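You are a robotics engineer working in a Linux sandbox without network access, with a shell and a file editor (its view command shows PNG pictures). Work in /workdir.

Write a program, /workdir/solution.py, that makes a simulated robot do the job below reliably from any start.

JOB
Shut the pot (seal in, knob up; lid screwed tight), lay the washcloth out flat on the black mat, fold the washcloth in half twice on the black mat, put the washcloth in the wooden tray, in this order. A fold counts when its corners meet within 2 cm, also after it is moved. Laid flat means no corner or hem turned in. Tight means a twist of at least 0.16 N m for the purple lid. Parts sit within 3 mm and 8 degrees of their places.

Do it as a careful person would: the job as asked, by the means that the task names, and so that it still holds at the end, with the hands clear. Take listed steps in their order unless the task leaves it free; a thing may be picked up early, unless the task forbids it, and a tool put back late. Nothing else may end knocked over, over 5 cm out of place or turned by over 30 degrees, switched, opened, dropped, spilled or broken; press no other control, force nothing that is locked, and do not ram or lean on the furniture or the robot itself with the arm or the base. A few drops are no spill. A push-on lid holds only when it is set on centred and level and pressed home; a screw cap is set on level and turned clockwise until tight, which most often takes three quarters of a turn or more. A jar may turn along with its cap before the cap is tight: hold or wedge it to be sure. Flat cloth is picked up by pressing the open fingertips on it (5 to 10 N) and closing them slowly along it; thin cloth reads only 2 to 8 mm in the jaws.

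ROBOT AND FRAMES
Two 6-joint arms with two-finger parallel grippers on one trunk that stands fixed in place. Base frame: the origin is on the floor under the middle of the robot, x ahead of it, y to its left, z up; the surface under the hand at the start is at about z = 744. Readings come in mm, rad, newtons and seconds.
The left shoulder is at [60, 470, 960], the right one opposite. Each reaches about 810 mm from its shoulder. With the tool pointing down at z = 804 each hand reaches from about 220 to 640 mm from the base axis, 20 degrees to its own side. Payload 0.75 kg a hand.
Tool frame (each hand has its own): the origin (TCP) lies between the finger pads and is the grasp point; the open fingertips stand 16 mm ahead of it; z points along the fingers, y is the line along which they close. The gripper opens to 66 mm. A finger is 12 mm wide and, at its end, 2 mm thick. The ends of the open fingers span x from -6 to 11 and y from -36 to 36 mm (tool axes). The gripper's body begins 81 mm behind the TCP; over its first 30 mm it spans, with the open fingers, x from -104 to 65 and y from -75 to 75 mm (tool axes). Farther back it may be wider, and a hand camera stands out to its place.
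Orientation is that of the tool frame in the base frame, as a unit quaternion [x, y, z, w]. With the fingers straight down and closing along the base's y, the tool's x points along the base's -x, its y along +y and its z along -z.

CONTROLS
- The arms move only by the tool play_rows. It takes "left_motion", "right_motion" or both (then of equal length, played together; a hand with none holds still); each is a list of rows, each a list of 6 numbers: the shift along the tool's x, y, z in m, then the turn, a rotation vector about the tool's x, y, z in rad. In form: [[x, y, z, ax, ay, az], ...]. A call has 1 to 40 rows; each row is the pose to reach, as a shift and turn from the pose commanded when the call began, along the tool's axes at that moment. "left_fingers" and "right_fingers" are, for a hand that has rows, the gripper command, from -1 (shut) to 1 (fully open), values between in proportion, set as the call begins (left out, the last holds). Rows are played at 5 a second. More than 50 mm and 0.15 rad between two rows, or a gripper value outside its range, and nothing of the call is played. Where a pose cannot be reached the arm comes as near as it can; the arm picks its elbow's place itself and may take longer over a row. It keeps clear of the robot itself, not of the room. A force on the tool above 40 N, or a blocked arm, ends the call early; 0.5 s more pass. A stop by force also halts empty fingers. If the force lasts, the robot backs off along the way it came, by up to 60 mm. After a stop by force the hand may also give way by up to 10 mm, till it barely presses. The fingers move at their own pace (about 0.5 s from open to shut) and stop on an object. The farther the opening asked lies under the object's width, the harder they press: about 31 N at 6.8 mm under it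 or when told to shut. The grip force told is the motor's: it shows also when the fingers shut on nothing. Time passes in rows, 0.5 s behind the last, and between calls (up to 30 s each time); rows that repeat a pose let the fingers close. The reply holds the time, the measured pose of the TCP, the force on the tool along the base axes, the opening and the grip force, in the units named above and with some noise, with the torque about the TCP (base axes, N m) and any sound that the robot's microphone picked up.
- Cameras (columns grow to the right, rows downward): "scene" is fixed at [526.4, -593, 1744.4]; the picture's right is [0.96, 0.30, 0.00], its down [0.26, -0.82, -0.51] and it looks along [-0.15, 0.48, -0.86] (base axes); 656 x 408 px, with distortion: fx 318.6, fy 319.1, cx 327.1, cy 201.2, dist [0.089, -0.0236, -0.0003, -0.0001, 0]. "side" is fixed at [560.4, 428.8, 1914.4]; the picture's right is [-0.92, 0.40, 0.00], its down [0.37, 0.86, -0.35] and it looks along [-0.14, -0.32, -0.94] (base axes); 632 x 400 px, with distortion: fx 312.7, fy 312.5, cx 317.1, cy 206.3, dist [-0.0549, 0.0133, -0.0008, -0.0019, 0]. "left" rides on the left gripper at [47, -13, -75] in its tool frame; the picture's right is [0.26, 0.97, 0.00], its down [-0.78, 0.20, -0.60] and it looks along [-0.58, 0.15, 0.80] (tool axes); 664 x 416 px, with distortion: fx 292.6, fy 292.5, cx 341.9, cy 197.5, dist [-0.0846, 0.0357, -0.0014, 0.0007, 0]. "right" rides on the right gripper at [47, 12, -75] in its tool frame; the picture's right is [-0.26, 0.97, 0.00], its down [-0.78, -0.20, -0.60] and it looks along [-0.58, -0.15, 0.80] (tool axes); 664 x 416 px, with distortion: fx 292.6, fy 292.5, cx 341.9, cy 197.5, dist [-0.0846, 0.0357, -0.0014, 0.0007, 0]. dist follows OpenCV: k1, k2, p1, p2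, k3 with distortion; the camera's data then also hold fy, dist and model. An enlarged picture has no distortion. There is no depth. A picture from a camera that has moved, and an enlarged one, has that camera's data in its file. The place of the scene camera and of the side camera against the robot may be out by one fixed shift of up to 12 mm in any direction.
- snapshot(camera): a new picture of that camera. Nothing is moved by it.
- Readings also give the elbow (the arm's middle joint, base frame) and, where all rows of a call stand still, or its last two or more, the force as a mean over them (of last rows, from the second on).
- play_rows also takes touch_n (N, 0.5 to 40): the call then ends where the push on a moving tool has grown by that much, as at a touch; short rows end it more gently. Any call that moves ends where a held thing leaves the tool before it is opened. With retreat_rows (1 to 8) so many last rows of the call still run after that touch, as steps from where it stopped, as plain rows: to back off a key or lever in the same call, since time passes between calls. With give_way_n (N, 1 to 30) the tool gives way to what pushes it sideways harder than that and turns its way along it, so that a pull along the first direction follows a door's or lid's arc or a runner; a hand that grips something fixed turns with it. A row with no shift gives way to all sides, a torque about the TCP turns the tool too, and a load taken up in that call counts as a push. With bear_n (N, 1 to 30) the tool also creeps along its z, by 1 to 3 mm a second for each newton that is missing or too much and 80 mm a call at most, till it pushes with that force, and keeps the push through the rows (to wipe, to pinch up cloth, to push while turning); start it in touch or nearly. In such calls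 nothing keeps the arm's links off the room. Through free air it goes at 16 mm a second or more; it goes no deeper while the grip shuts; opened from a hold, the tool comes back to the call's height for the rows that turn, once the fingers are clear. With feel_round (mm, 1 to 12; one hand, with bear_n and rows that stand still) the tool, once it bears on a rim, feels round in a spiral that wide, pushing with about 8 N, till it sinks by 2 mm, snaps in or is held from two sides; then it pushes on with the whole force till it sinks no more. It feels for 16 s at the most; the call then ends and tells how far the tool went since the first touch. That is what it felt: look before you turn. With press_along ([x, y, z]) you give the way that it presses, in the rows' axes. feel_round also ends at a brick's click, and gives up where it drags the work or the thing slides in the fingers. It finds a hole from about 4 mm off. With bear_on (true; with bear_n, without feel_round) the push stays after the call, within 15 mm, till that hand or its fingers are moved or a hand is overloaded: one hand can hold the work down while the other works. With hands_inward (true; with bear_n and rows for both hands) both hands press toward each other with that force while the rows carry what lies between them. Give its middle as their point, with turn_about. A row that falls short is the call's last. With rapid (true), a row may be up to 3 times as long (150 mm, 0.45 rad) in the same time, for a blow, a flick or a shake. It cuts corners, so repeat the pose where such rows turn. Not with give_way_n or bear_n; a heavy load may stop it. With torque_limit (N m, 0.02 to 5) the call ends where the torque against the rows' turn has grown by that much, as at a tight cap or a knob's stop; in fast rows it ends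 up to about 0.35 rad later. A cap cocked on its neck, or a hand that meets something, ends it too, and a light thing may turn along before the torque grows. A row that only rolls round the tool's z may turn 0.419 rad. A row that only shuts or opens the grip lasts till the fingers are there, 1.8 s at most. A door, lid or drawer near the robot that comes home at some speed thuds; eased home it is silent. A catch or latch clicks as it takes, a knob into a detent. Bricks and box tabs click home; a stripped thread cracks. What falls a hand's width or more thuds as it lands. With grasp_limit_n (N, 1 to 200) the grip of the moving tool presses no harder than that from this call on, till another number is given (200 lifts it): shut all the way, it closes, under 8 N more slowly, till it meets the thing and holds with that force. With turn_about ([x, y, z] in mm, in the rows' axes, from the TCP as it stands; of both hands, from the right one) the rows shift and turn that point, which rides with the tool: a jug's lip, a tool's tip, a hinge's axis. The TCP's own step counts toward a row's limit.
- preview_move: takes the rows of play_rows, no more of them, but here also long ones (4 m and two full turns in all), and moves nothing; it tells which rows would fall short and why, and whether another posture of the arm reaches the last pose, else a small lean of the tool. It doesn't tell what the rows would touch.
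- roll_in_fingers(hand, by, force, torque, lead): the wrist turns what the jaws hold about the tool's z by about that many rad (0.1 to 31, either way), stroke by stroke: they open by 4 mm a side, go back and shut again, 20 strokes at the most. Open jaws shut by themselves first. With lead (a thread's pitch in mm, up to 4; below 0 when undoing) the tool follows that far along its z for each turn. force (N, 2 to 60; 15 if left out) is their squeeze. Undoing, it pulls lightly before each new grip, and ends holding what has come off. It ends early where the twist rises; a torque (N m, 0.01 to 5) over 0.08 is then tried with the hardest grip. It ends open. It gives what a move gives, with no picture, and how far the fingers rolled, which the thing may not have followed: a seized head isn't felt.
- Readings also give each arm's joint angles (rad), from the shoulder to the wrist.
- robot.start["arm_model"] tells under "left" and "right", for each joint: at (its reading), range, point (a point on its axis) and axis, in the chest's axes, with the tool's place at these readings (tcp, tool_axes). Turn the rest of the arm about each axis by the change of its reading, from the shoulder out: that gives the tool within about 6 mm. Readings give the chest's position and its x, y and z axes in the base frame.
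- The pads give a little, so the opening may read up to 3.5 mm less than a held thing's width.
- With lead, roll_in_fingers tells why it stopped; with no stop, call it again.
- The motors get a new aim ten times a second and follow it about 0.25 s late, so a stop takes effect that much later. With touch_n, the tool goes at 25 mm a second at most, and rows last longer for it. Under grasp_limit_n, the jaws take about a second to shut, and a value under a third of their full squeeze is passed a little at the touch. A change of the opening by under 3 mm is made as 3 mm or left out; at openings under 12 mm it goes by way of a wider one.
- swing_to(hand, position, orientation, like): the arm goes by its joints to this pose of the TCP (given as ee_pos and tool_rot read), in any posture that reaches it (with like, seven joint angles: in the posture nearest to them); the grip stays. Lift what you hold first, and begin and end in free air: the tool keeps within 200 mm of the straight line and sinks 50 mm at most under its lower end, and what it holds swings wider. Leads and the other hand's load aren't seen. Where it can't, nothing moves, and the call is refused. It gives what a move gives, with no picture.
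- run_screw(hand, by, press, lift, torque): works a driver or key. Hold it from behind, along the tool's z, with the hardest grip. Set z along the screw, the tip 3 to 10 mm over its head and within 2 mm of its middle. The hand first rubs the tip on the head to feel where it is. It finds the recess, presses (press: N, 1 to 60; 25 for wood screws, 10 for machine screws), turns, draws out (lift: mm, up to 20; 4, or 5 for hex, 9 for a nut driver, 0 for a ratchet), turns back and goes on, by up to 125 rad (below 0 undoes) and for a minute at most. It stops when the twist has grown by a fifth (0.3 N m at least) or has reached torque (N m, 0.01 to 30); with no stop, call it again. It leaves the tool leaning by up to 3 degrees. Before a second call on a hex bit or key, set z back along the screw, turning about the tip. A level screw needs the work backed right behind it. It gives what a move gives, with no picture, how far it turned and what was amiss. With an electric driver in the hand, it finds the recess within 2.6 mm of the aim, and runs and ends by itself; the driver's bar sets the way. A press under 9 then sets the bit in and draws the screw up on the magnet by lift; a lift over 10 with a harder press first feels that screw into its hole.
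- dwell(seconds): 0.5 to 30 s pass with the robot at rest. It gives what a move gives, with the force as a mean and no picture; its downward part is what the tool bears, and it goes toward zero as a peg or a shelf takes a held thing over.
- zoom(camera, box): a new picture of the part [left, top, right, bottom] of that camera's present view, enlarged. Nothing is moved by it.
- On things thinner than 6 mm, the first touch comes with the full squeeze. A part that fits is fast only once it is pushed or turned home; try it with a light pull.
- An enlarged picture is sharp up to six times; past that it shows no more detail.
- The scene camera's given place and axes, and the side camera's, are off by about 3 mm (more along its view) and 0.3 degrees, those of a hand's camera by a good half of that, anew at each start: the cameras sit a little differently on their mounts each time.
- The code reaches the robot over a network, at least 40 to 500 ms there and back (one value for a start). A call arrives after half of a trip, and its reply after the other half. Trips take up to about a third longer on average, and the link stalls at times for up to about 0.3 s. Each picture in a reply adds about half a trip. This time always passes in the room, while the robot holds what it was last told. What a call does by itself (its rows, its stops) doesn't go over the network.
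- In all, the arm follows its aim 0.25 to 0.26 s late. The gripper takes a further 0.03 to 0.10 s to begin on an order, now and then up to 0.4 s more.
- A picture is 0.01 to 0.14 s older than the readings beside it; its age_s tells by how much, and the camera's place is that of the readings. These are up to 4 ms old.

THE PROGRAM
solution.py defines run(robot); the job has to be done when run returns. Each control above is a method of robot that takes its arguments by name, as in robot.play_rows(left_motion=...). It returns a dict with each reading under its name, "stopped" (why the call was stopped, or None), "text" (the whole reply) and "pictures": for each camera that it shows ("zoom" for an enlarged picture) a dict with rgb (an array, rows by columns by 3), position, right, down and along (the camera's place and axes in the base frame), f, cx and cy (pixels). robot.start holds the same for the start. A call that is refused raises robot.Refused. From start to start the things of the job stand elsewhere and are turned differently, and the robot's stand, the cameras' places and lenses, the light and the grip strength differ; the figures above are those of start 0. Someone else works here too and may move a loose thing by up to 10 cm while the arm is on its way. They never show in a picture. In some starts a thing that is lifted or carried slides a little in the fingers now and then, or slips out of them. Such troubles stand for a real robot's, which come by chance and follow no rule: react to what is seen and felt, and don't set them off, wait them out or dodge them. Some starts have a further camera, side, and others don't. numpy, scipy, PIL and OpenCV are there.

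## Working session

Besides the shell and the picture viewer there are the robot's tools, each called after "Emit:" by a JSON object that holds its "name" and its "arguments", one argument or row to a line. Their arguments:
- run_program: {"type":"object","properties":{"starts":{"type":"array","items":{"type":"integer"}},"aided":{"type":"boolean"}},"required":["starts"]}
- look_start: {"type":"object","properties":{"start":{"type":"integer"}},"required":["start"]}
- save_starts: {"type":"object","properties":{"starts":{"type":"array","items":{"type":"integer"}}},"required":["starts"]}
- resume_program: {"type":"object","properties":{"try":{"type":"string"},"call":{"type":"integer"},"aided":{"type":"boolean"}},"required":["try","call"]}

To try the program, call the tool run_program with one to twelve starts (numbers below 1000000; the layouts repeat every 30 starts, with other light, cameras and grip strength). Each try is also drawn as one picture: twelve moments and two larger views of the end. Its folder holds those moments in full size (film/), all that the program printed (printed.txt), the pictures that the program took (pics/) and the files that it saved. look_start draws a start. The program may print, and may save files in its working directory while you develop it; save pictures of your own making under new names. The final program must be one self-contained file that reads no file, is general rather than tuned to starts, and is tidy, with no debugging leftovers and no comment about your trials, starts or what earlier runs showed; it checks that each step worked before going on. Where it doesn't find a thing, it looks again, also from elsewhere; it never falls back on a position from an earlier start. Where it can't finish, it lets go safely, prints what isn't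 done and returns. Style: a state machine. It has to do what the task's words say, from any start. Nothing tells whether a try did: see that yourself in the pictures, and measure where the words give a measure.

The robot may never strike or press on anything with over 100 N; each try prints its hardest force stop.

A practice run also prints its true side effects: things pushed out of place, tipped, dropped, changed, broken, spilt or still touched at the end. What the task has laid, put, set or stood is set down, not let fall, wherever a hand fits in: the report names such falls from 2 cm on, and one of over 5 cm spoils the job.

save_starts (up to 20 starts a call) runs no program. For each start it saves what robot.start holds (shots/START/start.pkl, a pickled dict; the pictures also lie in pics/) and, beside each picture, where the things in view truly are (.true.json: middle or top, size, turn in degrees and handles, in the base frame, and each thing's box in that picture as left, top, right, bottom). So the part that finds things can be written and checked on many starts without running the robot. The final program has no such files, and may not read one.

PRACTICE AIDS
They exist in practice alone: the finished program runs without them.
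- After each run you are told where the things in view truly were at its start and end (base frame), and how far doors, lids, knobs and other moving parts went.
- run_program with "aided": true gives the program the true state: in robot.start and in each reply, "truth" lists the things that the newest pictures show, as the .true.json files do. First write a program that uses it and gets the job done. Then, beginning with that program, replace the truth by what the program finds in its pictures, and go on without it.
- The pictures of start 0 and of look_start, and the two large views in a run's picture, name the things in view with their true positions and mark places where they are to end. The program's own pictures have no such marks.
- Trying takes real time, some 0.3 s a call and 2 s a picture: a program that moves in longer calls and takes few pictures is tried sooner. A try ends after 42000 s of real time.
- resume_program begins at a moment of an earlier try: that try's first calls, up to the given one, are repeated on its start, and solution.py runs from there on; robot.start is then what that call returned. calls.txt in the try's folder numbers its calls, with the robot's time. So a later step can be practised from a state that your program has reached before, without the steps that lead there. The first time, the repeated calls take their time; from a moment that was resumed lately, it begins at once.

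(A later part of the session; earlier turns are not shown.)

View /workdir/viz/a.png

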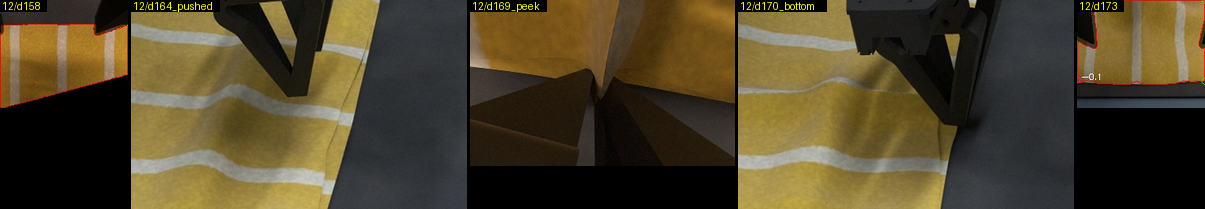

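```bash
cd /workdir && ls && wc -l src/*
```

```text
__pycache__
build
exp
lg
mk
old
pics
queue.txt
runs
shots
show
solution.py
src
src_ctx8
start0
tools
v
viz
   111 src/10_geometry.py
   201 src/20_picture.py
   323 src/30_arm.py
    79 src/40_survey.py
    89 src/50_rounds.py
   220 src/55_pot.py
   222 src/60_clothview.py
    33 src/62_tray.py
   220 src/70_hand.py
   357 src/75_cloth.py
   162 src/90_main.py
   137 src/dev.py
  2154 total
```

```bash
cd /workdir && cat src/70_hand.py
```

```text
def stance(nip, z, yaw, lean=(0.0, 0.0)):
    """Where a hand's nip is, over the mat; which way its camera looks; which way, and how far, its fingers point out."""
    return np.r_[nip[:2], z, yaw, lean]


class Pinch:
    """A planned pinch. A scoop has one fingertip on the cloth and the other beside its edge, which it slips under."""

    def __init__(self, landing, opening, inward=None, draw=(0.0, 0.0)):
        self.stance, self.opening, self.inward, self.draw = landing, opening, inward, at_height(draw, 0.0)
        self.nip = lowest_nip(abs(landing[4:] @ heading(landing[3])))


class Hand:
    """An arm that pinches and carries cloth, led by stances."""

    # The inner fingertip lands this far inside the hem: any deeper, and the hem is pinched double and stays creased.
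    SCOOP_DEPTH, SCOOP_MARGIN, SCOOP_DRAW = 19.0, 6.5, 7.0

    def __init__(self, arm):
        self.arm = arm
        self.stance = None
        self.pinch = None
        self.nip = lowest_nip(0.0)

    @property
    def place(self):
        pose = self.arm.pose
        return pose.p + pose.R @ self.nip

    @property
    def holds(self):
        return self.pinch is not None and self.arm.opening > 0.3

    @staticmethod
    def exact_pose(at, nip):
        axes = tool_axes(at[3], length(at[4:]), bearing(at[4:]))
        return Pose(at[:3] + MAT_Z * UP - axes @ nip, axes)

    def pose(self, at):
        """The stance's pose, leaning out or back and at last drawn in as reach demands."""
        outward = heading(self.arm.azimuth(at))
        for drawn in np.arange(0, 200, 8):
            for lean in sorted(np.arange(-0.6, 1.55 - at[4:] @ outward, 0.03), key=abs):
                pose = self.exact_pose(at + np.r_[-drawn * outward, 0, 0, lean * outward], self.nip)
                if self.arm.reaches(pose, self.arm.STRETCH - 5):
                    return pose
        raise Trouble(f"the {self.arm.name} hand cannot carry the cloth there")

    def level_stance(self, place, z, yaws, freedom, least_tilt=0.0, roll=np.zeros(2)):
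        """The stance with both fingertips level at place but for roll, near one of these yaws; None if out of reach."""
        choices = []
        for yaw in yaws:
            yaw = self.arm.azimuth(place) + wrap(yaw - self.arm.azimuth(place))
            for change in np.arange(-freedom, freedom + 0.01, 0.1):
                for tilt in np.arange(least_tilt, 0.9, 0.05):
                    side = across(heading(yaw + change))
                    choice = stance(place, z, yaw + change, tilt * heading(yaw + change) + (roll @ side) * side)
                    if self.arm.reaches(self.exact_pose(choice, lowest_nip(tilt)), self.arm.STRETCH + 15):
                        cost = tilt ** 2 + 2 * change ** 2 + 0.02 * abs(yaw - self.arm.azimuth(place))
                        choices.append((cost, len(choices), choice))
                        break
        return min(choices)[2] if choices else None

    def plan_scoop(self, spot, floor=0.0, thickness=1.5, ways=(-1, 1), freedom=0.3, least_tilt=0.0, depth=None):
        """Shuts across this spot of the cloth's outline, with the outer fingertip rolled down to the floor."""
        depth = depth or self.SCOOP_DEPTH
        opening, inward = depth + self.SCOOP_MARGIN, spot.inward
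        middle = spot.place + (depth - opening / 2) * inward
        yaws = [bearing(inward) + way * np.pi / 2 for way in ways]
        landing = self.level_stance(middle, floor + 0.5 + thickness / 2, yaws, freedom, least_tilt,
                                    thickness / opening * inward)
        if landing is None:
            return None
        inner = across(heading(landing[3]))
        inner *= np.sign(inner @ inward)
        return Pinch(landing, opening, inward, self.SCOOP_DRAW * inner)

    def plan_straddle(self, corner, depth):
        """Shuts across the corner from the floor on both sides of it, and so takes all of its layers."""
        landing = self.level_stance(corner.place + depth * corner.inward, 0.5, [bearing(-corner.inward)], 0.3)
        return None if landing is None else Pinch(landing, FULL_OPENING, corner.inward)


class Hem:
    """A hem that both hands hold by its scooped corners.

    Its axis is the bearing from the right hand to the left. A hand's flip tells how far the cloth has swung
    over under it: SAME_FACE as it was scooped, HANGING, or TURNED_OVER."""

    SAME_FACE, HANGING, TURNED_OVER = -1.0, 0.0, 1.0

    def __init__(self, corners, ways, width):
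        """ways: for each hand, which way this hem ran from its corner when that was scooped."""
        self.width = width
        self.sides, self.yaws, self.twists = {}, {}, {}
        for hand, way in ways.items():
            side = self.sides[hand] = np.sign(across(way) @ corners[hand].inward)
            self.yaws[hand] = hand.pinch.stance[3] - bearing(hand.pinch.inward) + side * np.pi / 2
            self.twists[hand] = side * min(np.arcsin(np.clip(unit(way) @ hand.pinch.inward, -1, 1)), 1.1)

    def stances(self, middle, z, axis, flips=HANGING):
        found = {}
        for hand, twist in self.twists.items():
            hanging = wrap(self.yaws[hand] + axis + (hand.arm.side + 1) * np.pi / 2)
            flip = flips[hand] if isinstance(flips, dict) else flips
            found[hand] = stance(middle + hand.arm.side * self.width / 2 * heading(axis), z, hanging + flip * twist)
        return found

    def trailing(self):
        """The flips with which the cloth lies to the right of the axis."""
        return {hand: self.SAME_FACE if side == hand.arm.side else self.TURNED_OVER
                for hand, side in self.sides.items()}


class Hands:
    """What both hands do with cloth."""

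    PRESS, GRIP, LOOSE = 6.0, 30.0, 26.0

    def __init__(self, rig):
        self.rig = rig
        self.left, self.right = self.both = Hand(rig.left), Hand(rig.right)

    def hover(self, pinches):
        """Brings each open hand over the place of its pinch, a little back so that its camera sees that."""
        if None in pinches.values():
            raise Trouble("the cloth is out of reach")
        paths = {}
        for hand, pinch in pinches.items():
            goal = hand.exact_pose(pinch.stance, pinch.nip)
            above = within_reach(hand.arm, goal.shifted(at_height(-20 * heading(pinch.stance[3]), 10.0) - 62 * goal.R[:, 2]))
            paths[hand.arm] = [halfway(hand.arm, hand.arm.pose, above), above]
        if self.rig.move(paths, openings={arm: FULL_OPENING for arm in paths}, rest=2):
            raise Trouble("the hand did not get to the cloth")

    def land(self, pinches):
        """Presses the open fingertips down for each hand's pinch, all at once."""
        if None in pinches.values():
            raise Trouble("the cloth is out of reach")
        approach, landing = {}, {}
        for hand, pinch in pinches.items():
            arm, goal = hand.arm, hand.exact_pose(pinch.stance, pinch.nip)
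            pressed = arm.pushing(goal, -self.PRESS * UP)
            approach[arm] = [goal.shifted(10 * UP - 22 * goal.R[:, 2]), arm.pushing(goal, 12 * UP), arm.pushing(goal, 5 * UP)]
            landing[arm] = [arm.pushing(goal, 2 * UP), goal, pressed, pressed.shifted(pinch.draw)]
        if (self.rig.move(approach, openings={hand.arm: pinch.opening for hand, pinch in pinches.items()}, rest=1)
                or self.rig.move(landing, speed=30, rest=1, touching=True)):
            raise Trouble("the hand did not get to the cloth")

    def pinch(self, pinches):
        """Lands the fingertips and shuts them."""
        self.land(pinches)
        for hand, pinch in pinches.items():
            hand.pinch, hand.nip = pinch, pinch.nip
            log("  landed", hand.arm.name, pinch.stance[:3], "off", hand.place - pinch.stance[:3] - MAT_Z * UP, "yaw", np.degrees(pinch.stance[3]), "lean", np.degrees(pinch.stance[4:]), "roll", np.degrees(hand.arm.pose.R[:2, 2] @ pinch.inward), hand.arm.force)  # DEV
        self.rig.shut([hand.arm for hand in pinches], self.GRIP)
        for hand, pinch in pinches.items():
            hand.stance = np.r_[hand.place - MAT_Z * UP, pinch.stance[3:]]
            log("  shut", hand.arm.name, hand.arm.opening, "moved", hand.stance[:3] - pinch.stance[:3], "roll", np.degrees(hand.arm.pose.R[:2, 2] @ pinch.inward), hand.arm.force)  # DEV
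        peek(self.rig, [hand.arm for hand in pinches])  # DEV

    def carry(self, stops, speed=150.0, rest=1):
        """Leads the hands, in step, through the stops; each stop gives their stances."""
        hands = list(stops[0])
        goals = {hand.arm: [] for hand in hands}
        for stop in stops:
            changes = np.array([stop[hand] - hand.stance for hand in hands])
            steps = int(max(np.abs(changes[:, :3]).max() / 60, np.abs(changes[:, 3:]).max() / 0.4)) + 1
            for hand in hands:
                goals[hand.arm] += [hand.pose(s) for s in np.linspace(hand.stance, stop[hand], steps + 1)[1:]]
                hand.stance = stop[hand]
        stopped = self.rig.move(goals, speed=speed, rest=rest)
        for hand in hands: log("  carried", hand.arm.name, hand.arm.opening, hand.place - MAT_Z * UP, "off", hand.place - hand.stance[:3] - MAT_Z * UP, "yaw", np.degrees(hand.stance[3]), "tilt", np.degrees(tilt_of(hand.arm.pose.R)))  # DEV
        if stopped or not all(hand.holds for hand in hands):
            raise Trouble("the cloth slipped or the hand was stopped")

    def raised(self, hands, by):
        return {hand: hand.stance + [0, 0, by, 0, 0, 0] for hand in hands}

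    def release(self, hands, opening=40.0):
        """Opens the fingers and lifts them off the cloth."""
        arms = [hand.arm for hand in hands]
        self.rig.still(arms, 2, {arm: opening for arm in arms})
        for hand in hands:
            hand.pinch = None
        self.rig.move({arm: within_reach(arm, arm.pose.shifted(60 * UP)) for arm in arms}, speed=80)

    def lay_corners(self, outwards, z, far=20):
        """Lets the scooped corners go and brushes each over, across the fingers and outwards, at this height."""
        rel(self.rig, 'held')  # DEV
        self.rig.still([hand.arm for hand in outwards], 2, {hand.arm: self.LOOSE for hand in outwards})
        rel(self.rig, 'opened')  # DEV
        paths = {}
        for hand, outward in outwards.items():
            hand.pinch = None
            way = across(heading(hand.stance[3]))
            way *= np.sign(way @ outward)
            low = z + abs(hand.arm.pose.R[2, 1]) * self.LOOSE / 2
            paths[hand.arm] = [hand.pose(np.r_[hand.stance[:2] + distance * way, height, hand.stance[3:]])
                               for distance, height in ((4, low), (far, low), (far + 4, low + 60))]
        self.rig.move(paths, speed=70)
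        rel(self.rig, 'brushed')  # DEV

    def brush(self, hand, stances):
        """Leads the shut fingers through these stances."""
        hand.nip = Pinch(stances[0], 0).nip
        self.rig.move({hand.arm: [hand.pose(at) for at in stances]}, speed=70, openings={hand.arm: 0}, touching=True)

    def set_down(self, mat):
        """Lowers whatever is still held, and lets go."""
        hands = [hand for hand in self.both if hand.pinch is not None]
        lower = {hand: stance(mat.place(np.clip(mat.local(hand.place), -MAT_HALF, MAT_HALF)), 25, hand.stance[3])
                 for hand in hands if hand.holds and hand.place[2] > MAT_Z + 45}
        if lower:
            self.rig.move({hand.arm: hand.pose(at) for hand, at in lower.items()}, speed=120)
        if hands:
            self.release(hands)
```

```bash
cd /workdir && cat src/75_cloth.py
```

```text
F = dict(left1=1, inset1=10, hem2=22, thick2=2.5, d2=19, inset2=14, z2=11, bz2=11, far2=20,
         arc2=((0.03, 25), (0.2, 85), (0.45, 112), (0.7, 85), (0.88, 42), (0.96, 22)))


class ClothWork:
    """Spreads, folds and stows the cloth."""

    LEFTWARDS = np.pi / 2
    # How far the hands are from the tail of a cloth that they pull taut before folding it, and how high.
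    PULL_SPAN, PULL_Z = 241.0, 110.0
    # Heights over the shares of the way across a fold.
    HIGH_ARC = ((0.35, 135), (0.6, 115), (0.82, 72), (0.95, 35))
    FOLD_Y = 40.0

    def __init__(self, rig, mat, pot):
        self.rig, self.mat, self.pot = rig, mat, pot
        self.hands = Hands(rig)
        self.left, self.right = self.hands.both
        self.lead, self.helper = self.hands.both
        self.view = self.sheet = self.hem = self.tail = self.tail_place = self.tray = None
        self.hanging = 0.0
        self.tried = []

    def see(self, cameras, centre, half, z=CLOTH_Z):
        """The cloth round centre, as these cameras show it from where they are."""
        plan = Plan(centre, half, 1.0 if np.max(half) < 160 else 1.5)
        box = at_height(plan.xy[::10, ::10].reshape(-1, 2), z)
        view = ClothView(plan, [self.rig.look_at(camera, box) for camera in cameras], z)
        log_cloth(self.rig)  # DEV
        return view

    def watch(self, hands, centre, half, z=CLOTH_Z):
        """The cloth round centre, seen from above by these hands and by the scene camera."""
        arms = [hand.arm for hand in hands]
        self.rig.move({arm: [lifted(arm, 860), halfway(arm, lifted(arm, 860), watch_pose(arm, centre)),
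                             watch_pose(arm, centre)] for arm in arms},
                      speed=200, rest=2, openings={arm: FULL_OPENING for arm in arms})
        view = self.see([arm.name for arm in arms] + ["scene"], centre, half, z)
        if not view.found:
            raise Trouble("the cloth is not where it was")
        return view

    def locate(self):
        """Where the cloth lies, roughly."""
        park(self.rig)
        scene = self.rig.look("scene")
        self.mat = find_mat(scene) or self.mat
        plan = Plan(self.mat.place([30, 0]), [280, 620], 3)
        view = ClothView(plan, [scene])
        for arm, side in ((self.rig.left, 380), (self.rig.right, -380), (self.rig.left, 0)):
            if not view.found:
                self.rig.move({arm: watch_pose(arm, self.mat.place([0, side]))}, speed=200, rest=2)
                view = ClothView(plan, [self.rig.look(arm.name)])
        if not view.found:
            raise Trouble("the cloth was not found")
        return view.middle

    def look(self, centre=None, half=260):
        centre = self.locate() if centre is None else centre
        hands = [hand for hand in self.hands.both if hand.arm.side * centre[1] > -200]
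        self.view = self.watch(hands, centre, half)
        self.sheet = Sheet(self.view)

    def floor(self, spot):
        """The height of what the cloth lies on at this spot, over the mat's."""
        if self.tray is not None and (np.abs(self.tray.local(spot.place)) < TRAY_HALF).all():
            return TRAY_FLOOR_Z - MAT_Z
        on_mat = any(self.mat.holds(spot.place + depth * spot.inward, -3) for depth in (-8, Hand.SCOOP_DEPTH))
        return 0.0 if on_mat else TABLE_Z - MAT_Z

    def scoop_plan(self, **options):
        return lambda hand, spot: hand.plan_scoop(spot, self.floor(spot), **options)

    def take(self, spots, plan, z=CLOTH_Z):
        """Pinches each hand's spot as plan(hand, spot) tells, after a close look; returns the spots as seen then."""
        spots, empty = dict(spots), list(spots)
        for _ in range(3):
            self.hands.hover({hand: plan(hand, spots[hand]) for hand in empty})
            for hand in empty:
                view = self.see([hand.arm.name], spots[hand].place + 20 * spots[hand].inward, 80, z)
                before = spots[hand].place  # DEV
                spots[hand] = spots[hand].seen_in(view) if view.found else None
                if spots[hand] is None:
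                    raise Trouble("from close by the cloth does not look as it did")
                log("  close look", hand.arm.name, before, spots[hand].place - before, "err", corner_error(self.rig, before), corner_error(self.rig, spots[hand].place))  # DEV
            self.hands.pinch({hand: plan(hand, spots[hand]) for hand in empty})
            empty = [hand for hand in empty if not hand.holds]
            if not empty:
                return spots
            self.hands.release(empty)
        raise Trouble("the fingers closed on nothing")

    def edges(self):
        """Places to pick the cloth up by. Best is a hem beside a corner: it then hangs with one corner lowest."""
        view, choices = self.view, []
        for corner in view.true_corners:
            for way, run in zip((1, -1), corner.hems):
                if run >= 54:
                    distance = min(run - 12, 78)
                    choices.append((400 + 50 * corner.score + distance, Edge(corner.view, corner.index + way * distance // 2)))
        for index in range(0, len(view.outline), 8):
            beside = view.along(index, np.arange(-24, 25, 4))
            if view.clear[index] and all(length(corner.place - beside[6]) > 50 for corner in view.corners):
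                choices.append((length(beside[6] - view.middle) - 12 * fit_line(beside)[2], Edge(view, index)))
        return [edge for _, edge in sorted(choices, key=lambda choice: -choice[0])
                if length(edge.place - self.pot[:2]) > 75 and all(length(edge.place - p) > 25 for p in self.tried[-3:])]

    def pick_up(self):
        """Takes the cloth by an edge, with the hand that leans least for it, and lifts it clear."""
        plan = self.scoop_plan(freedom=0.4)
        for edge in self.edges():
            pinches = {hand: plan(hand, edge) for hand in self.hands.both}
            leans = {hand: length(pinch.stance[4:]) for hand, pinch in pinches.items() if pinch is not None}
            if leans:
                break
        else:
            raise Trouble("the cloth is out of reach")
        self.tried.append(edge.place)
        self.lead, self.helper = self.hands.both[::1 if min(leans, key=leans.get) is self.left else -1]
        park(self.rig, [self.helper.arm])
        self.take({self.lead: edge}, plan)
        self.hands.carry([self.hands.raised([self.lead], 60),
                          {self.lead: stance(self.view.middle, 400, self.lead.stance[3])}], 180)

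    def trail(self):
        """Lets the cloth hang and drags it over the mat, so that its lowest corner trails flat before the other hand.

        Returns whether it hung long enough to be stretched between that corner and the hand."""
        hand, eye, side = self.lead, self.helper.arm, self.lead.arm.side
        x, y = self.mat.centre
        place = np.array([x - 110, y / 2 + side * 60])
        self.hands.carry([{hand: stance(place, 450, hand.arm.azimuth(place))}], 180)
        self.rig.move({eye: aim_pose(eye, eye.shoulder + [230, side * 40, -10], hand.place - 260 * UP)}, speed=200, rest=2)
        self.hanging = hanging = hanging_length(self.rig.look(eye.name), hand.place)
        log("HANG", hand.arm.name, self.hanging, hang_truth(self.rig, hand.place))  # DEV
        if hanging < 120:
            raise Trouble("the cloth does not hang from the hand")
        park(self.rig, [eye])
        self.tail_place = np.array([np.clip(x - 140, 350, 420), np.clip(-side * 60, y - 110, y + 110)])
        way = heading(side * np.arcsin(min((170 + side * (y - self.tail_place[1])) / 360, 0.7)))

        def dragged(distance, z):
            return {hand: stance(self.tail_place + distance * way, z, hand.stance[3])}

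        self.hands.carry([dragged(-130, hanging + 30)], 180, rest=3)
        self.hands.carry([dragged(10, hanging - 45), dragged(hanging - 50, 90), dragged(hanging - 10, 20)])
        return hanging > 305

    def stretch(self):
        """Takes the trailing corner too and drags the cloth sideways on, so that a neighbouring corner trails."""
        head, hands = self.lead.place[:2], self.hands
        view = self.watch([self.helper], 0.8 * self.tail_place + 0.2 * head, 190)
        ends = [corner for corner in view.true_corners + view.corners
                if length(corner.place - head) > np.linalg.norm(view.outline - head, axis=1).max() - 20]
        if not ends:
            raise Trouble("no corner trails")
        plan = self.scoop_plan(ways=(-self.lead.arm.side,), freedom=0.4)
        self.tail = self.take({self.helper: ends[0]}, plan)[self.helper]
        span = self.left.stance[:2] - self.right.stance[:2]
        width, turned = max(length(span), self.hanging - 20), self.LEFTWARDS - bearing(span)
        yaws = {hand: hand.stance[3] + turned for hand in hands.both}
        x, y = np.clip(self.mat.centre[0] - 220, 265, 330), self.mat.centre[1] - 5

        def dragged(distance, z):
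            return {hand: stance([x + distance, y + hand.arm.side * width / 2], z, yaw) for hand, yaw in yaws.items()}

        hands.carry([hands.raised(yaws, 180), dragged(0, 280)], rest=4)
        hands.carry([dragged(120, 185), dragged(300, 70), dragged(340, 20)])
        hands.release([self.lead])

    def take_neighbour(self):
        """Takes the corner that now trails; the stripes tell which hem joins it to the one that is held."""
        held, side = self.helper.place[:2], self.lead.arm.side
        view = self.watch([self.lead], held + [-170, side * 150], 200)
        corners = [corner for corner in view.true_corners + view.corners
                   if 220 < length(corner.place - held) < 310 and (corner.legs @ unit(held - corner.place)).max() > 0.85]
        if not corners:
            raise Trouble("no second corner trails")
        corner = min(corners, key=lambda corner: corner.place[0] - 60 * corner.score)
        corner = self.take({self.lead: corner}, self.scoop_plan(ways=(-side,), freedom=0.4))[self.lead]
        leg = corner.leg_towards(held)
        tail_leg = self.tail.striped if leg == corner.striped else 1 - self.tail.striped
        self.hem = Hem({self.lead: corner.legs[leg], self.helper: self.tail.legs[tail_leg]})

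    def take_hem(self):
        """Takes two neighbouring corners of a cloth that lies nearly open; False if there are none within reach."""
        def plan(hand, corner):
            way = -np.sign(across(hand.arm.side * (b.place - a.place)) @ corner.inward)
            return hand.plan_scoop(corner, self.floor(corner), ways=(way,))

        corners = [corner for corner in self.view.true_corners if corner.gap < 8]
        pairs = [(a, b) for a in corners for b in corners
                 if 235 < length(a.place - b.place) < CLOTH_SIDE + 15 and a.place[1] > b.place[1] + 100]
        for a, b in sorted(pairs, key=lambda pair: pair[0].place[0] + pair[1].place[0]):
            if plan(self.left, a) is not None and plan(self.right, b) is not None:
                self.take({self.left: a, self.right: b}, plan)
                self.hem = Hem({self.left: b.place - a.place, self.right: a.place - b.place})
                return True
        return False

    @property
    def flat_place(self):
        """Where the middle of the open cloth is to lie: on the mat, and within both hands' reach for the folds."""
        return np.maximum(self.mat.centre - [37, 55], [478, -25])

    def lay(self):
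        """Lets the cloth hang by its hem and draws it flat over the mat, towards the robot."""
        hem, (x, y) = self.hem, self.flat_place
        near = x - CLOTH_SIDE / 2 + Hand.SCOOP_DEPTH
        far = min(near + 370, 745)

        def at(x, z, swings=Hem.HANGING):
            return hem.stances(np.array([x, y]), z, self.LEFTWARDS, swings)

        self.hands.carry([self.hands.raised(self.hands.both, 120), at(x, 310), at(far, 320)], rest=5)
        show_hands(self.rig, "hem", 200)  # DEV
        self.hands.carry([at(far - 10, 280), at(far - 80, 235), at(near + 50, 55, hem.trailing()),
                          at(near, 8, hem.trailing())], 130)
        self.hands.lay_corners({hand: unit([-1, hand.arm.side]) for hand in self.hands.both}, 5)
        self.look(self.flat_place, 210)

    @property
    def lies_open(self):
        """Whether the cloth lies open on the mat, square to the robot, but for the tips of its corners."""
        return (self.sheet.measures(CLOTH_SIDE, CLOTH_SIDE, 16, 12, 24) and abs(self.sheet.turn) < 0.25
                and all(self.mat.holds(place, -3) for place in self.sheet.places)
                and length(self.sheet.middle - self.flat_place) < 60)

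    def raised_tips(self):
        return [corner for corner in self.sheet.corners if corner.gap > 8]

    def iron(self):
        """Brushes the raised tips of the corners over and presses them flat."""
        for corner in self.raised_tips():
            hand = self.left if corner.place[1] > self.sheet.middle[1] else self.right
            yaws = [bearing(corner.inward), bearing(-corner.inward)]
            tip = hand.level_stance(corner.place + 12 * corner.inward, 1.5, yaws, 1.0)
            if tip is not None:
                inner, middle = (tip + np.r_[depth * corner.inward, 0, 0, 0, 0] for depth in (50, 20))
                self.hands.hover({hand: Pinch(tip, 0)})
                self.hands.brush(hand, [np.r_[at[:2], z, at[3:]] for at, z in ((inner, 50), (inner, 5), (tip, 5))])
                for at in (tip, middle):
                    self.hands.land({hand: Pinch(at, 0)})
                self.hands.release([hand], 0)
        self.look(self.sheet.middle, 210)

    def swing_over(self, ends, arc, speed):
        starts = {hand: hand.stance for hand in ends}
        stops = [{hand: starts[hand] + share * (ends[hand] - starts[hand]) for hand in ends} for share, _ in arc]
        for stop, (_, z) in zip(stops, arc):
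            for at in stop.values():
                at[2] = z
        self.hands.carry(stops + [ends], speed, rest=2)

    def fold_once(self):
        """Takes the near hem beside its corners, pulls the cloth taut towards the robot and lays it on the far hem."""
        def plan(hand, corner):
            return hand.plan_scoop(corner.beside(corner.leg_along([0, -hand.arm.side])), ways=(-hand.arm.side,))

        hands, left, right = self.hands, self.left, self.right
        rel(self.rig, 'flat')  # DEV
        corners = self.take({left: self.sheet.near_left, right: self.sheet.near_right}, plan)
        span = left.stance[:2] - right.stance[:2]
        hem = Hem(corners, {left: -span, right: span}, length(span))
        left_inset = (corners[left].place - left.stance[:2]) @ unit(span)
        tail = np.array([max(self.mat.centre[0] - 55, 470), self.FOLD_Y])
        hands.carry([hands.raised(corners, 25), hem.stances(tail - [self.PULL_SPAN, 0], self.PULL_Z, self.LEFTWARDS)],
                    100, rest=2)
        view = self.see(["scene"], tail - [30, 0], [110, 220])
        if not view.found:
            raise Trouble("the cloth is not where it was")
        ends = [SheetCorner(view, [1, side]).place for side in (1, -1)]
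        log("  tail", ends, [corner_error(self.rig, end) for end in ends], "left inset", left_inset)  # DEV
        if abs(length(ends[0] - ends[1]) - CLOTH_SIDE) > 20:
            raise Trouble("the far hem does not lie straight")
        axis = bearing(ends[0] - ends[1])
        ahead = heading(axis - np.pi / 2)
        middle = ends[0] - (left_inset + hem.width / 2 + F['left1']) * heading(axis) - F['inset1'] * ahead
        self.swing_over(hem.stances(middle, 8, axis), self.HIGH_ARC, 110)
        hands.lay_corners({left: ahead, right: ahead}, 7)
        self.look(middle - CLOTH_SIDE / 4 * ahead, [140, 210])
        shots(self.rig, 'fold1', ends)  # DEV
        if not self.sheet.measures(CLOTH_SIDE / 2, CLOTH_SIDE, 16, 18, 20):
            raise Trouble("the first fold is not neat")

    def fold_twice(self):
        """Takes both layers of the left end, by the open corner and by the folded one, and lays them on the right end.

        The right hand, nearer the robot, leans back so that the hands have room side by side."""
        def plan(hand, corner):
            if hand is right:
                return hand.plan_scoop(corner, thickness=2.2, ways=(1,), least_tilt=0.5, depth=24.5)
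            return hand.plan_scoop(corner.beside(corner.leg_along([-1, 0]), F['hem2']), thickness=F['thick2'], ways=(1,), depth=F['d2'])

        sheet, hands, left, right = self.sheet, self.hands, self.left, self.right
        corners = self.take({left: sheet.far_left, right: sheet.near_left}, plan, CLOTH_Z + 2)
        span = left.stance[:2] - right.stance[:2]
        hem = Hem(corners, {left: -span, right: span}, length(span))
        far_inset = (corners[left].place - left.stance[:2]) @ unit(sheet.far_left.place - sheet.near_left.place)
        tail, axis = sheet.far_right.place, bearing(sheet.far_right.place - sheet.far_left.place) + np.pi / 2
        ahead = heading(axis - np.pi / 2)
        middle = tail - (far_inset + hem.width / 2) * heading(axis) - F['inset2'] * ahead
        ends = hem.stances(middle, F['z2'], axis, {left: Hem.HANGING, right: 0.65 * Hem.TURNED_OVER})
        ends[right][4:] = 0.65 * heading(0.1)
        log("  tail", tail, corner_error(self.rig, tail), "far inset", far_inset); rel(self.rig, 'shut')  # DEV
        self.swing_over(ends, F['arc2'], 100)
        hands.lay_corners({left: ahead, right: ahead}, F['bz2'], F['far2'])
        self.look(tail + CLOTH_SIDE / np.sqrt(8) * sheet.far_right.inward, 140)
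        shots(self.rig, 'fold2', [tail, tail - 140 * heading(axis)])  # DEV
        if not self.lies_folded:
            raise Trouble("the second fold is not neat")

    @property
    def lies_folded(self):
        return self.sheet.measures(CLOTH_SIDE / 2, CLOTH_SIDE / 2, 22, 22, 20)

    def find_tray(self):
        pictures = [self.rig.look("scene")]
        if self.right.pinch is None:
            arm = self.rig.right
            self.rig.move({arm: watch_pose(arm, self.mat.place([20, -380]))}, speed=200, rest=2)
            pictures.append(self.rig.look(arm.name))
        return find_tray(pictures, self.mat)

    def stow(self):
        """Takes all four layers by their open corner and draws the folded cloth into the tray."""
        hand, hands = self.right, self.hands
        park(self.rig, [self.rig.left])
        self.tray = self.find_tray()
        if self.tray is None:
            raise Trouble("the tray was not found")
        self.take({hand: self.sheet.far_right}, lambda hand, corner: hand.plan_straddle(corner, 21), CLOTH_Z + 4)
        first = hand.stance
        hands.carry([hands.raised([hand], 30)], 60)
        hands.carry([{hand: first + [-15, 15, 110, 0, 0, 0]}, {hand: first + [-40, 40, 225, 0, 0, 0]}], 130)
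        tray = self.find_tray()
        if tray is not None and length(tray.centre - self.tray.centre) > 20:
            self.tray = tray
        yaw = wrap(self.tray.yaw, np.pi / 2) - np.pi / 4

        def at(distance, z):
            return {hand: stance(self.tray.centre + distance * heading(yaw), z, yaw)}

        hands.carry([at(-130, 245), at(-125, 200)], 130, rest=3)
        hands.carry([at(-70, 165), at(10, 95), at(70, 35), at(85, 8)], 90, rest=2)
        hands.release([hand])

    def check_stowed(self):
        self.view = self.watch([self.right], self.tray.centre, 190, TRAY_FLOOR_Z + 4)
        self.sheet = Sheet(self.view)
        self.tray = self.find_tray() or self.tray
        if not (np.abs(self.tray.local(self.sheet.places)) < TRAY_HALF + 8).all():
            raise Trouble("the cloth does not lie within the tray")
        if not self.lies_folded:
            raise Trouble("the folds have come apart")
```

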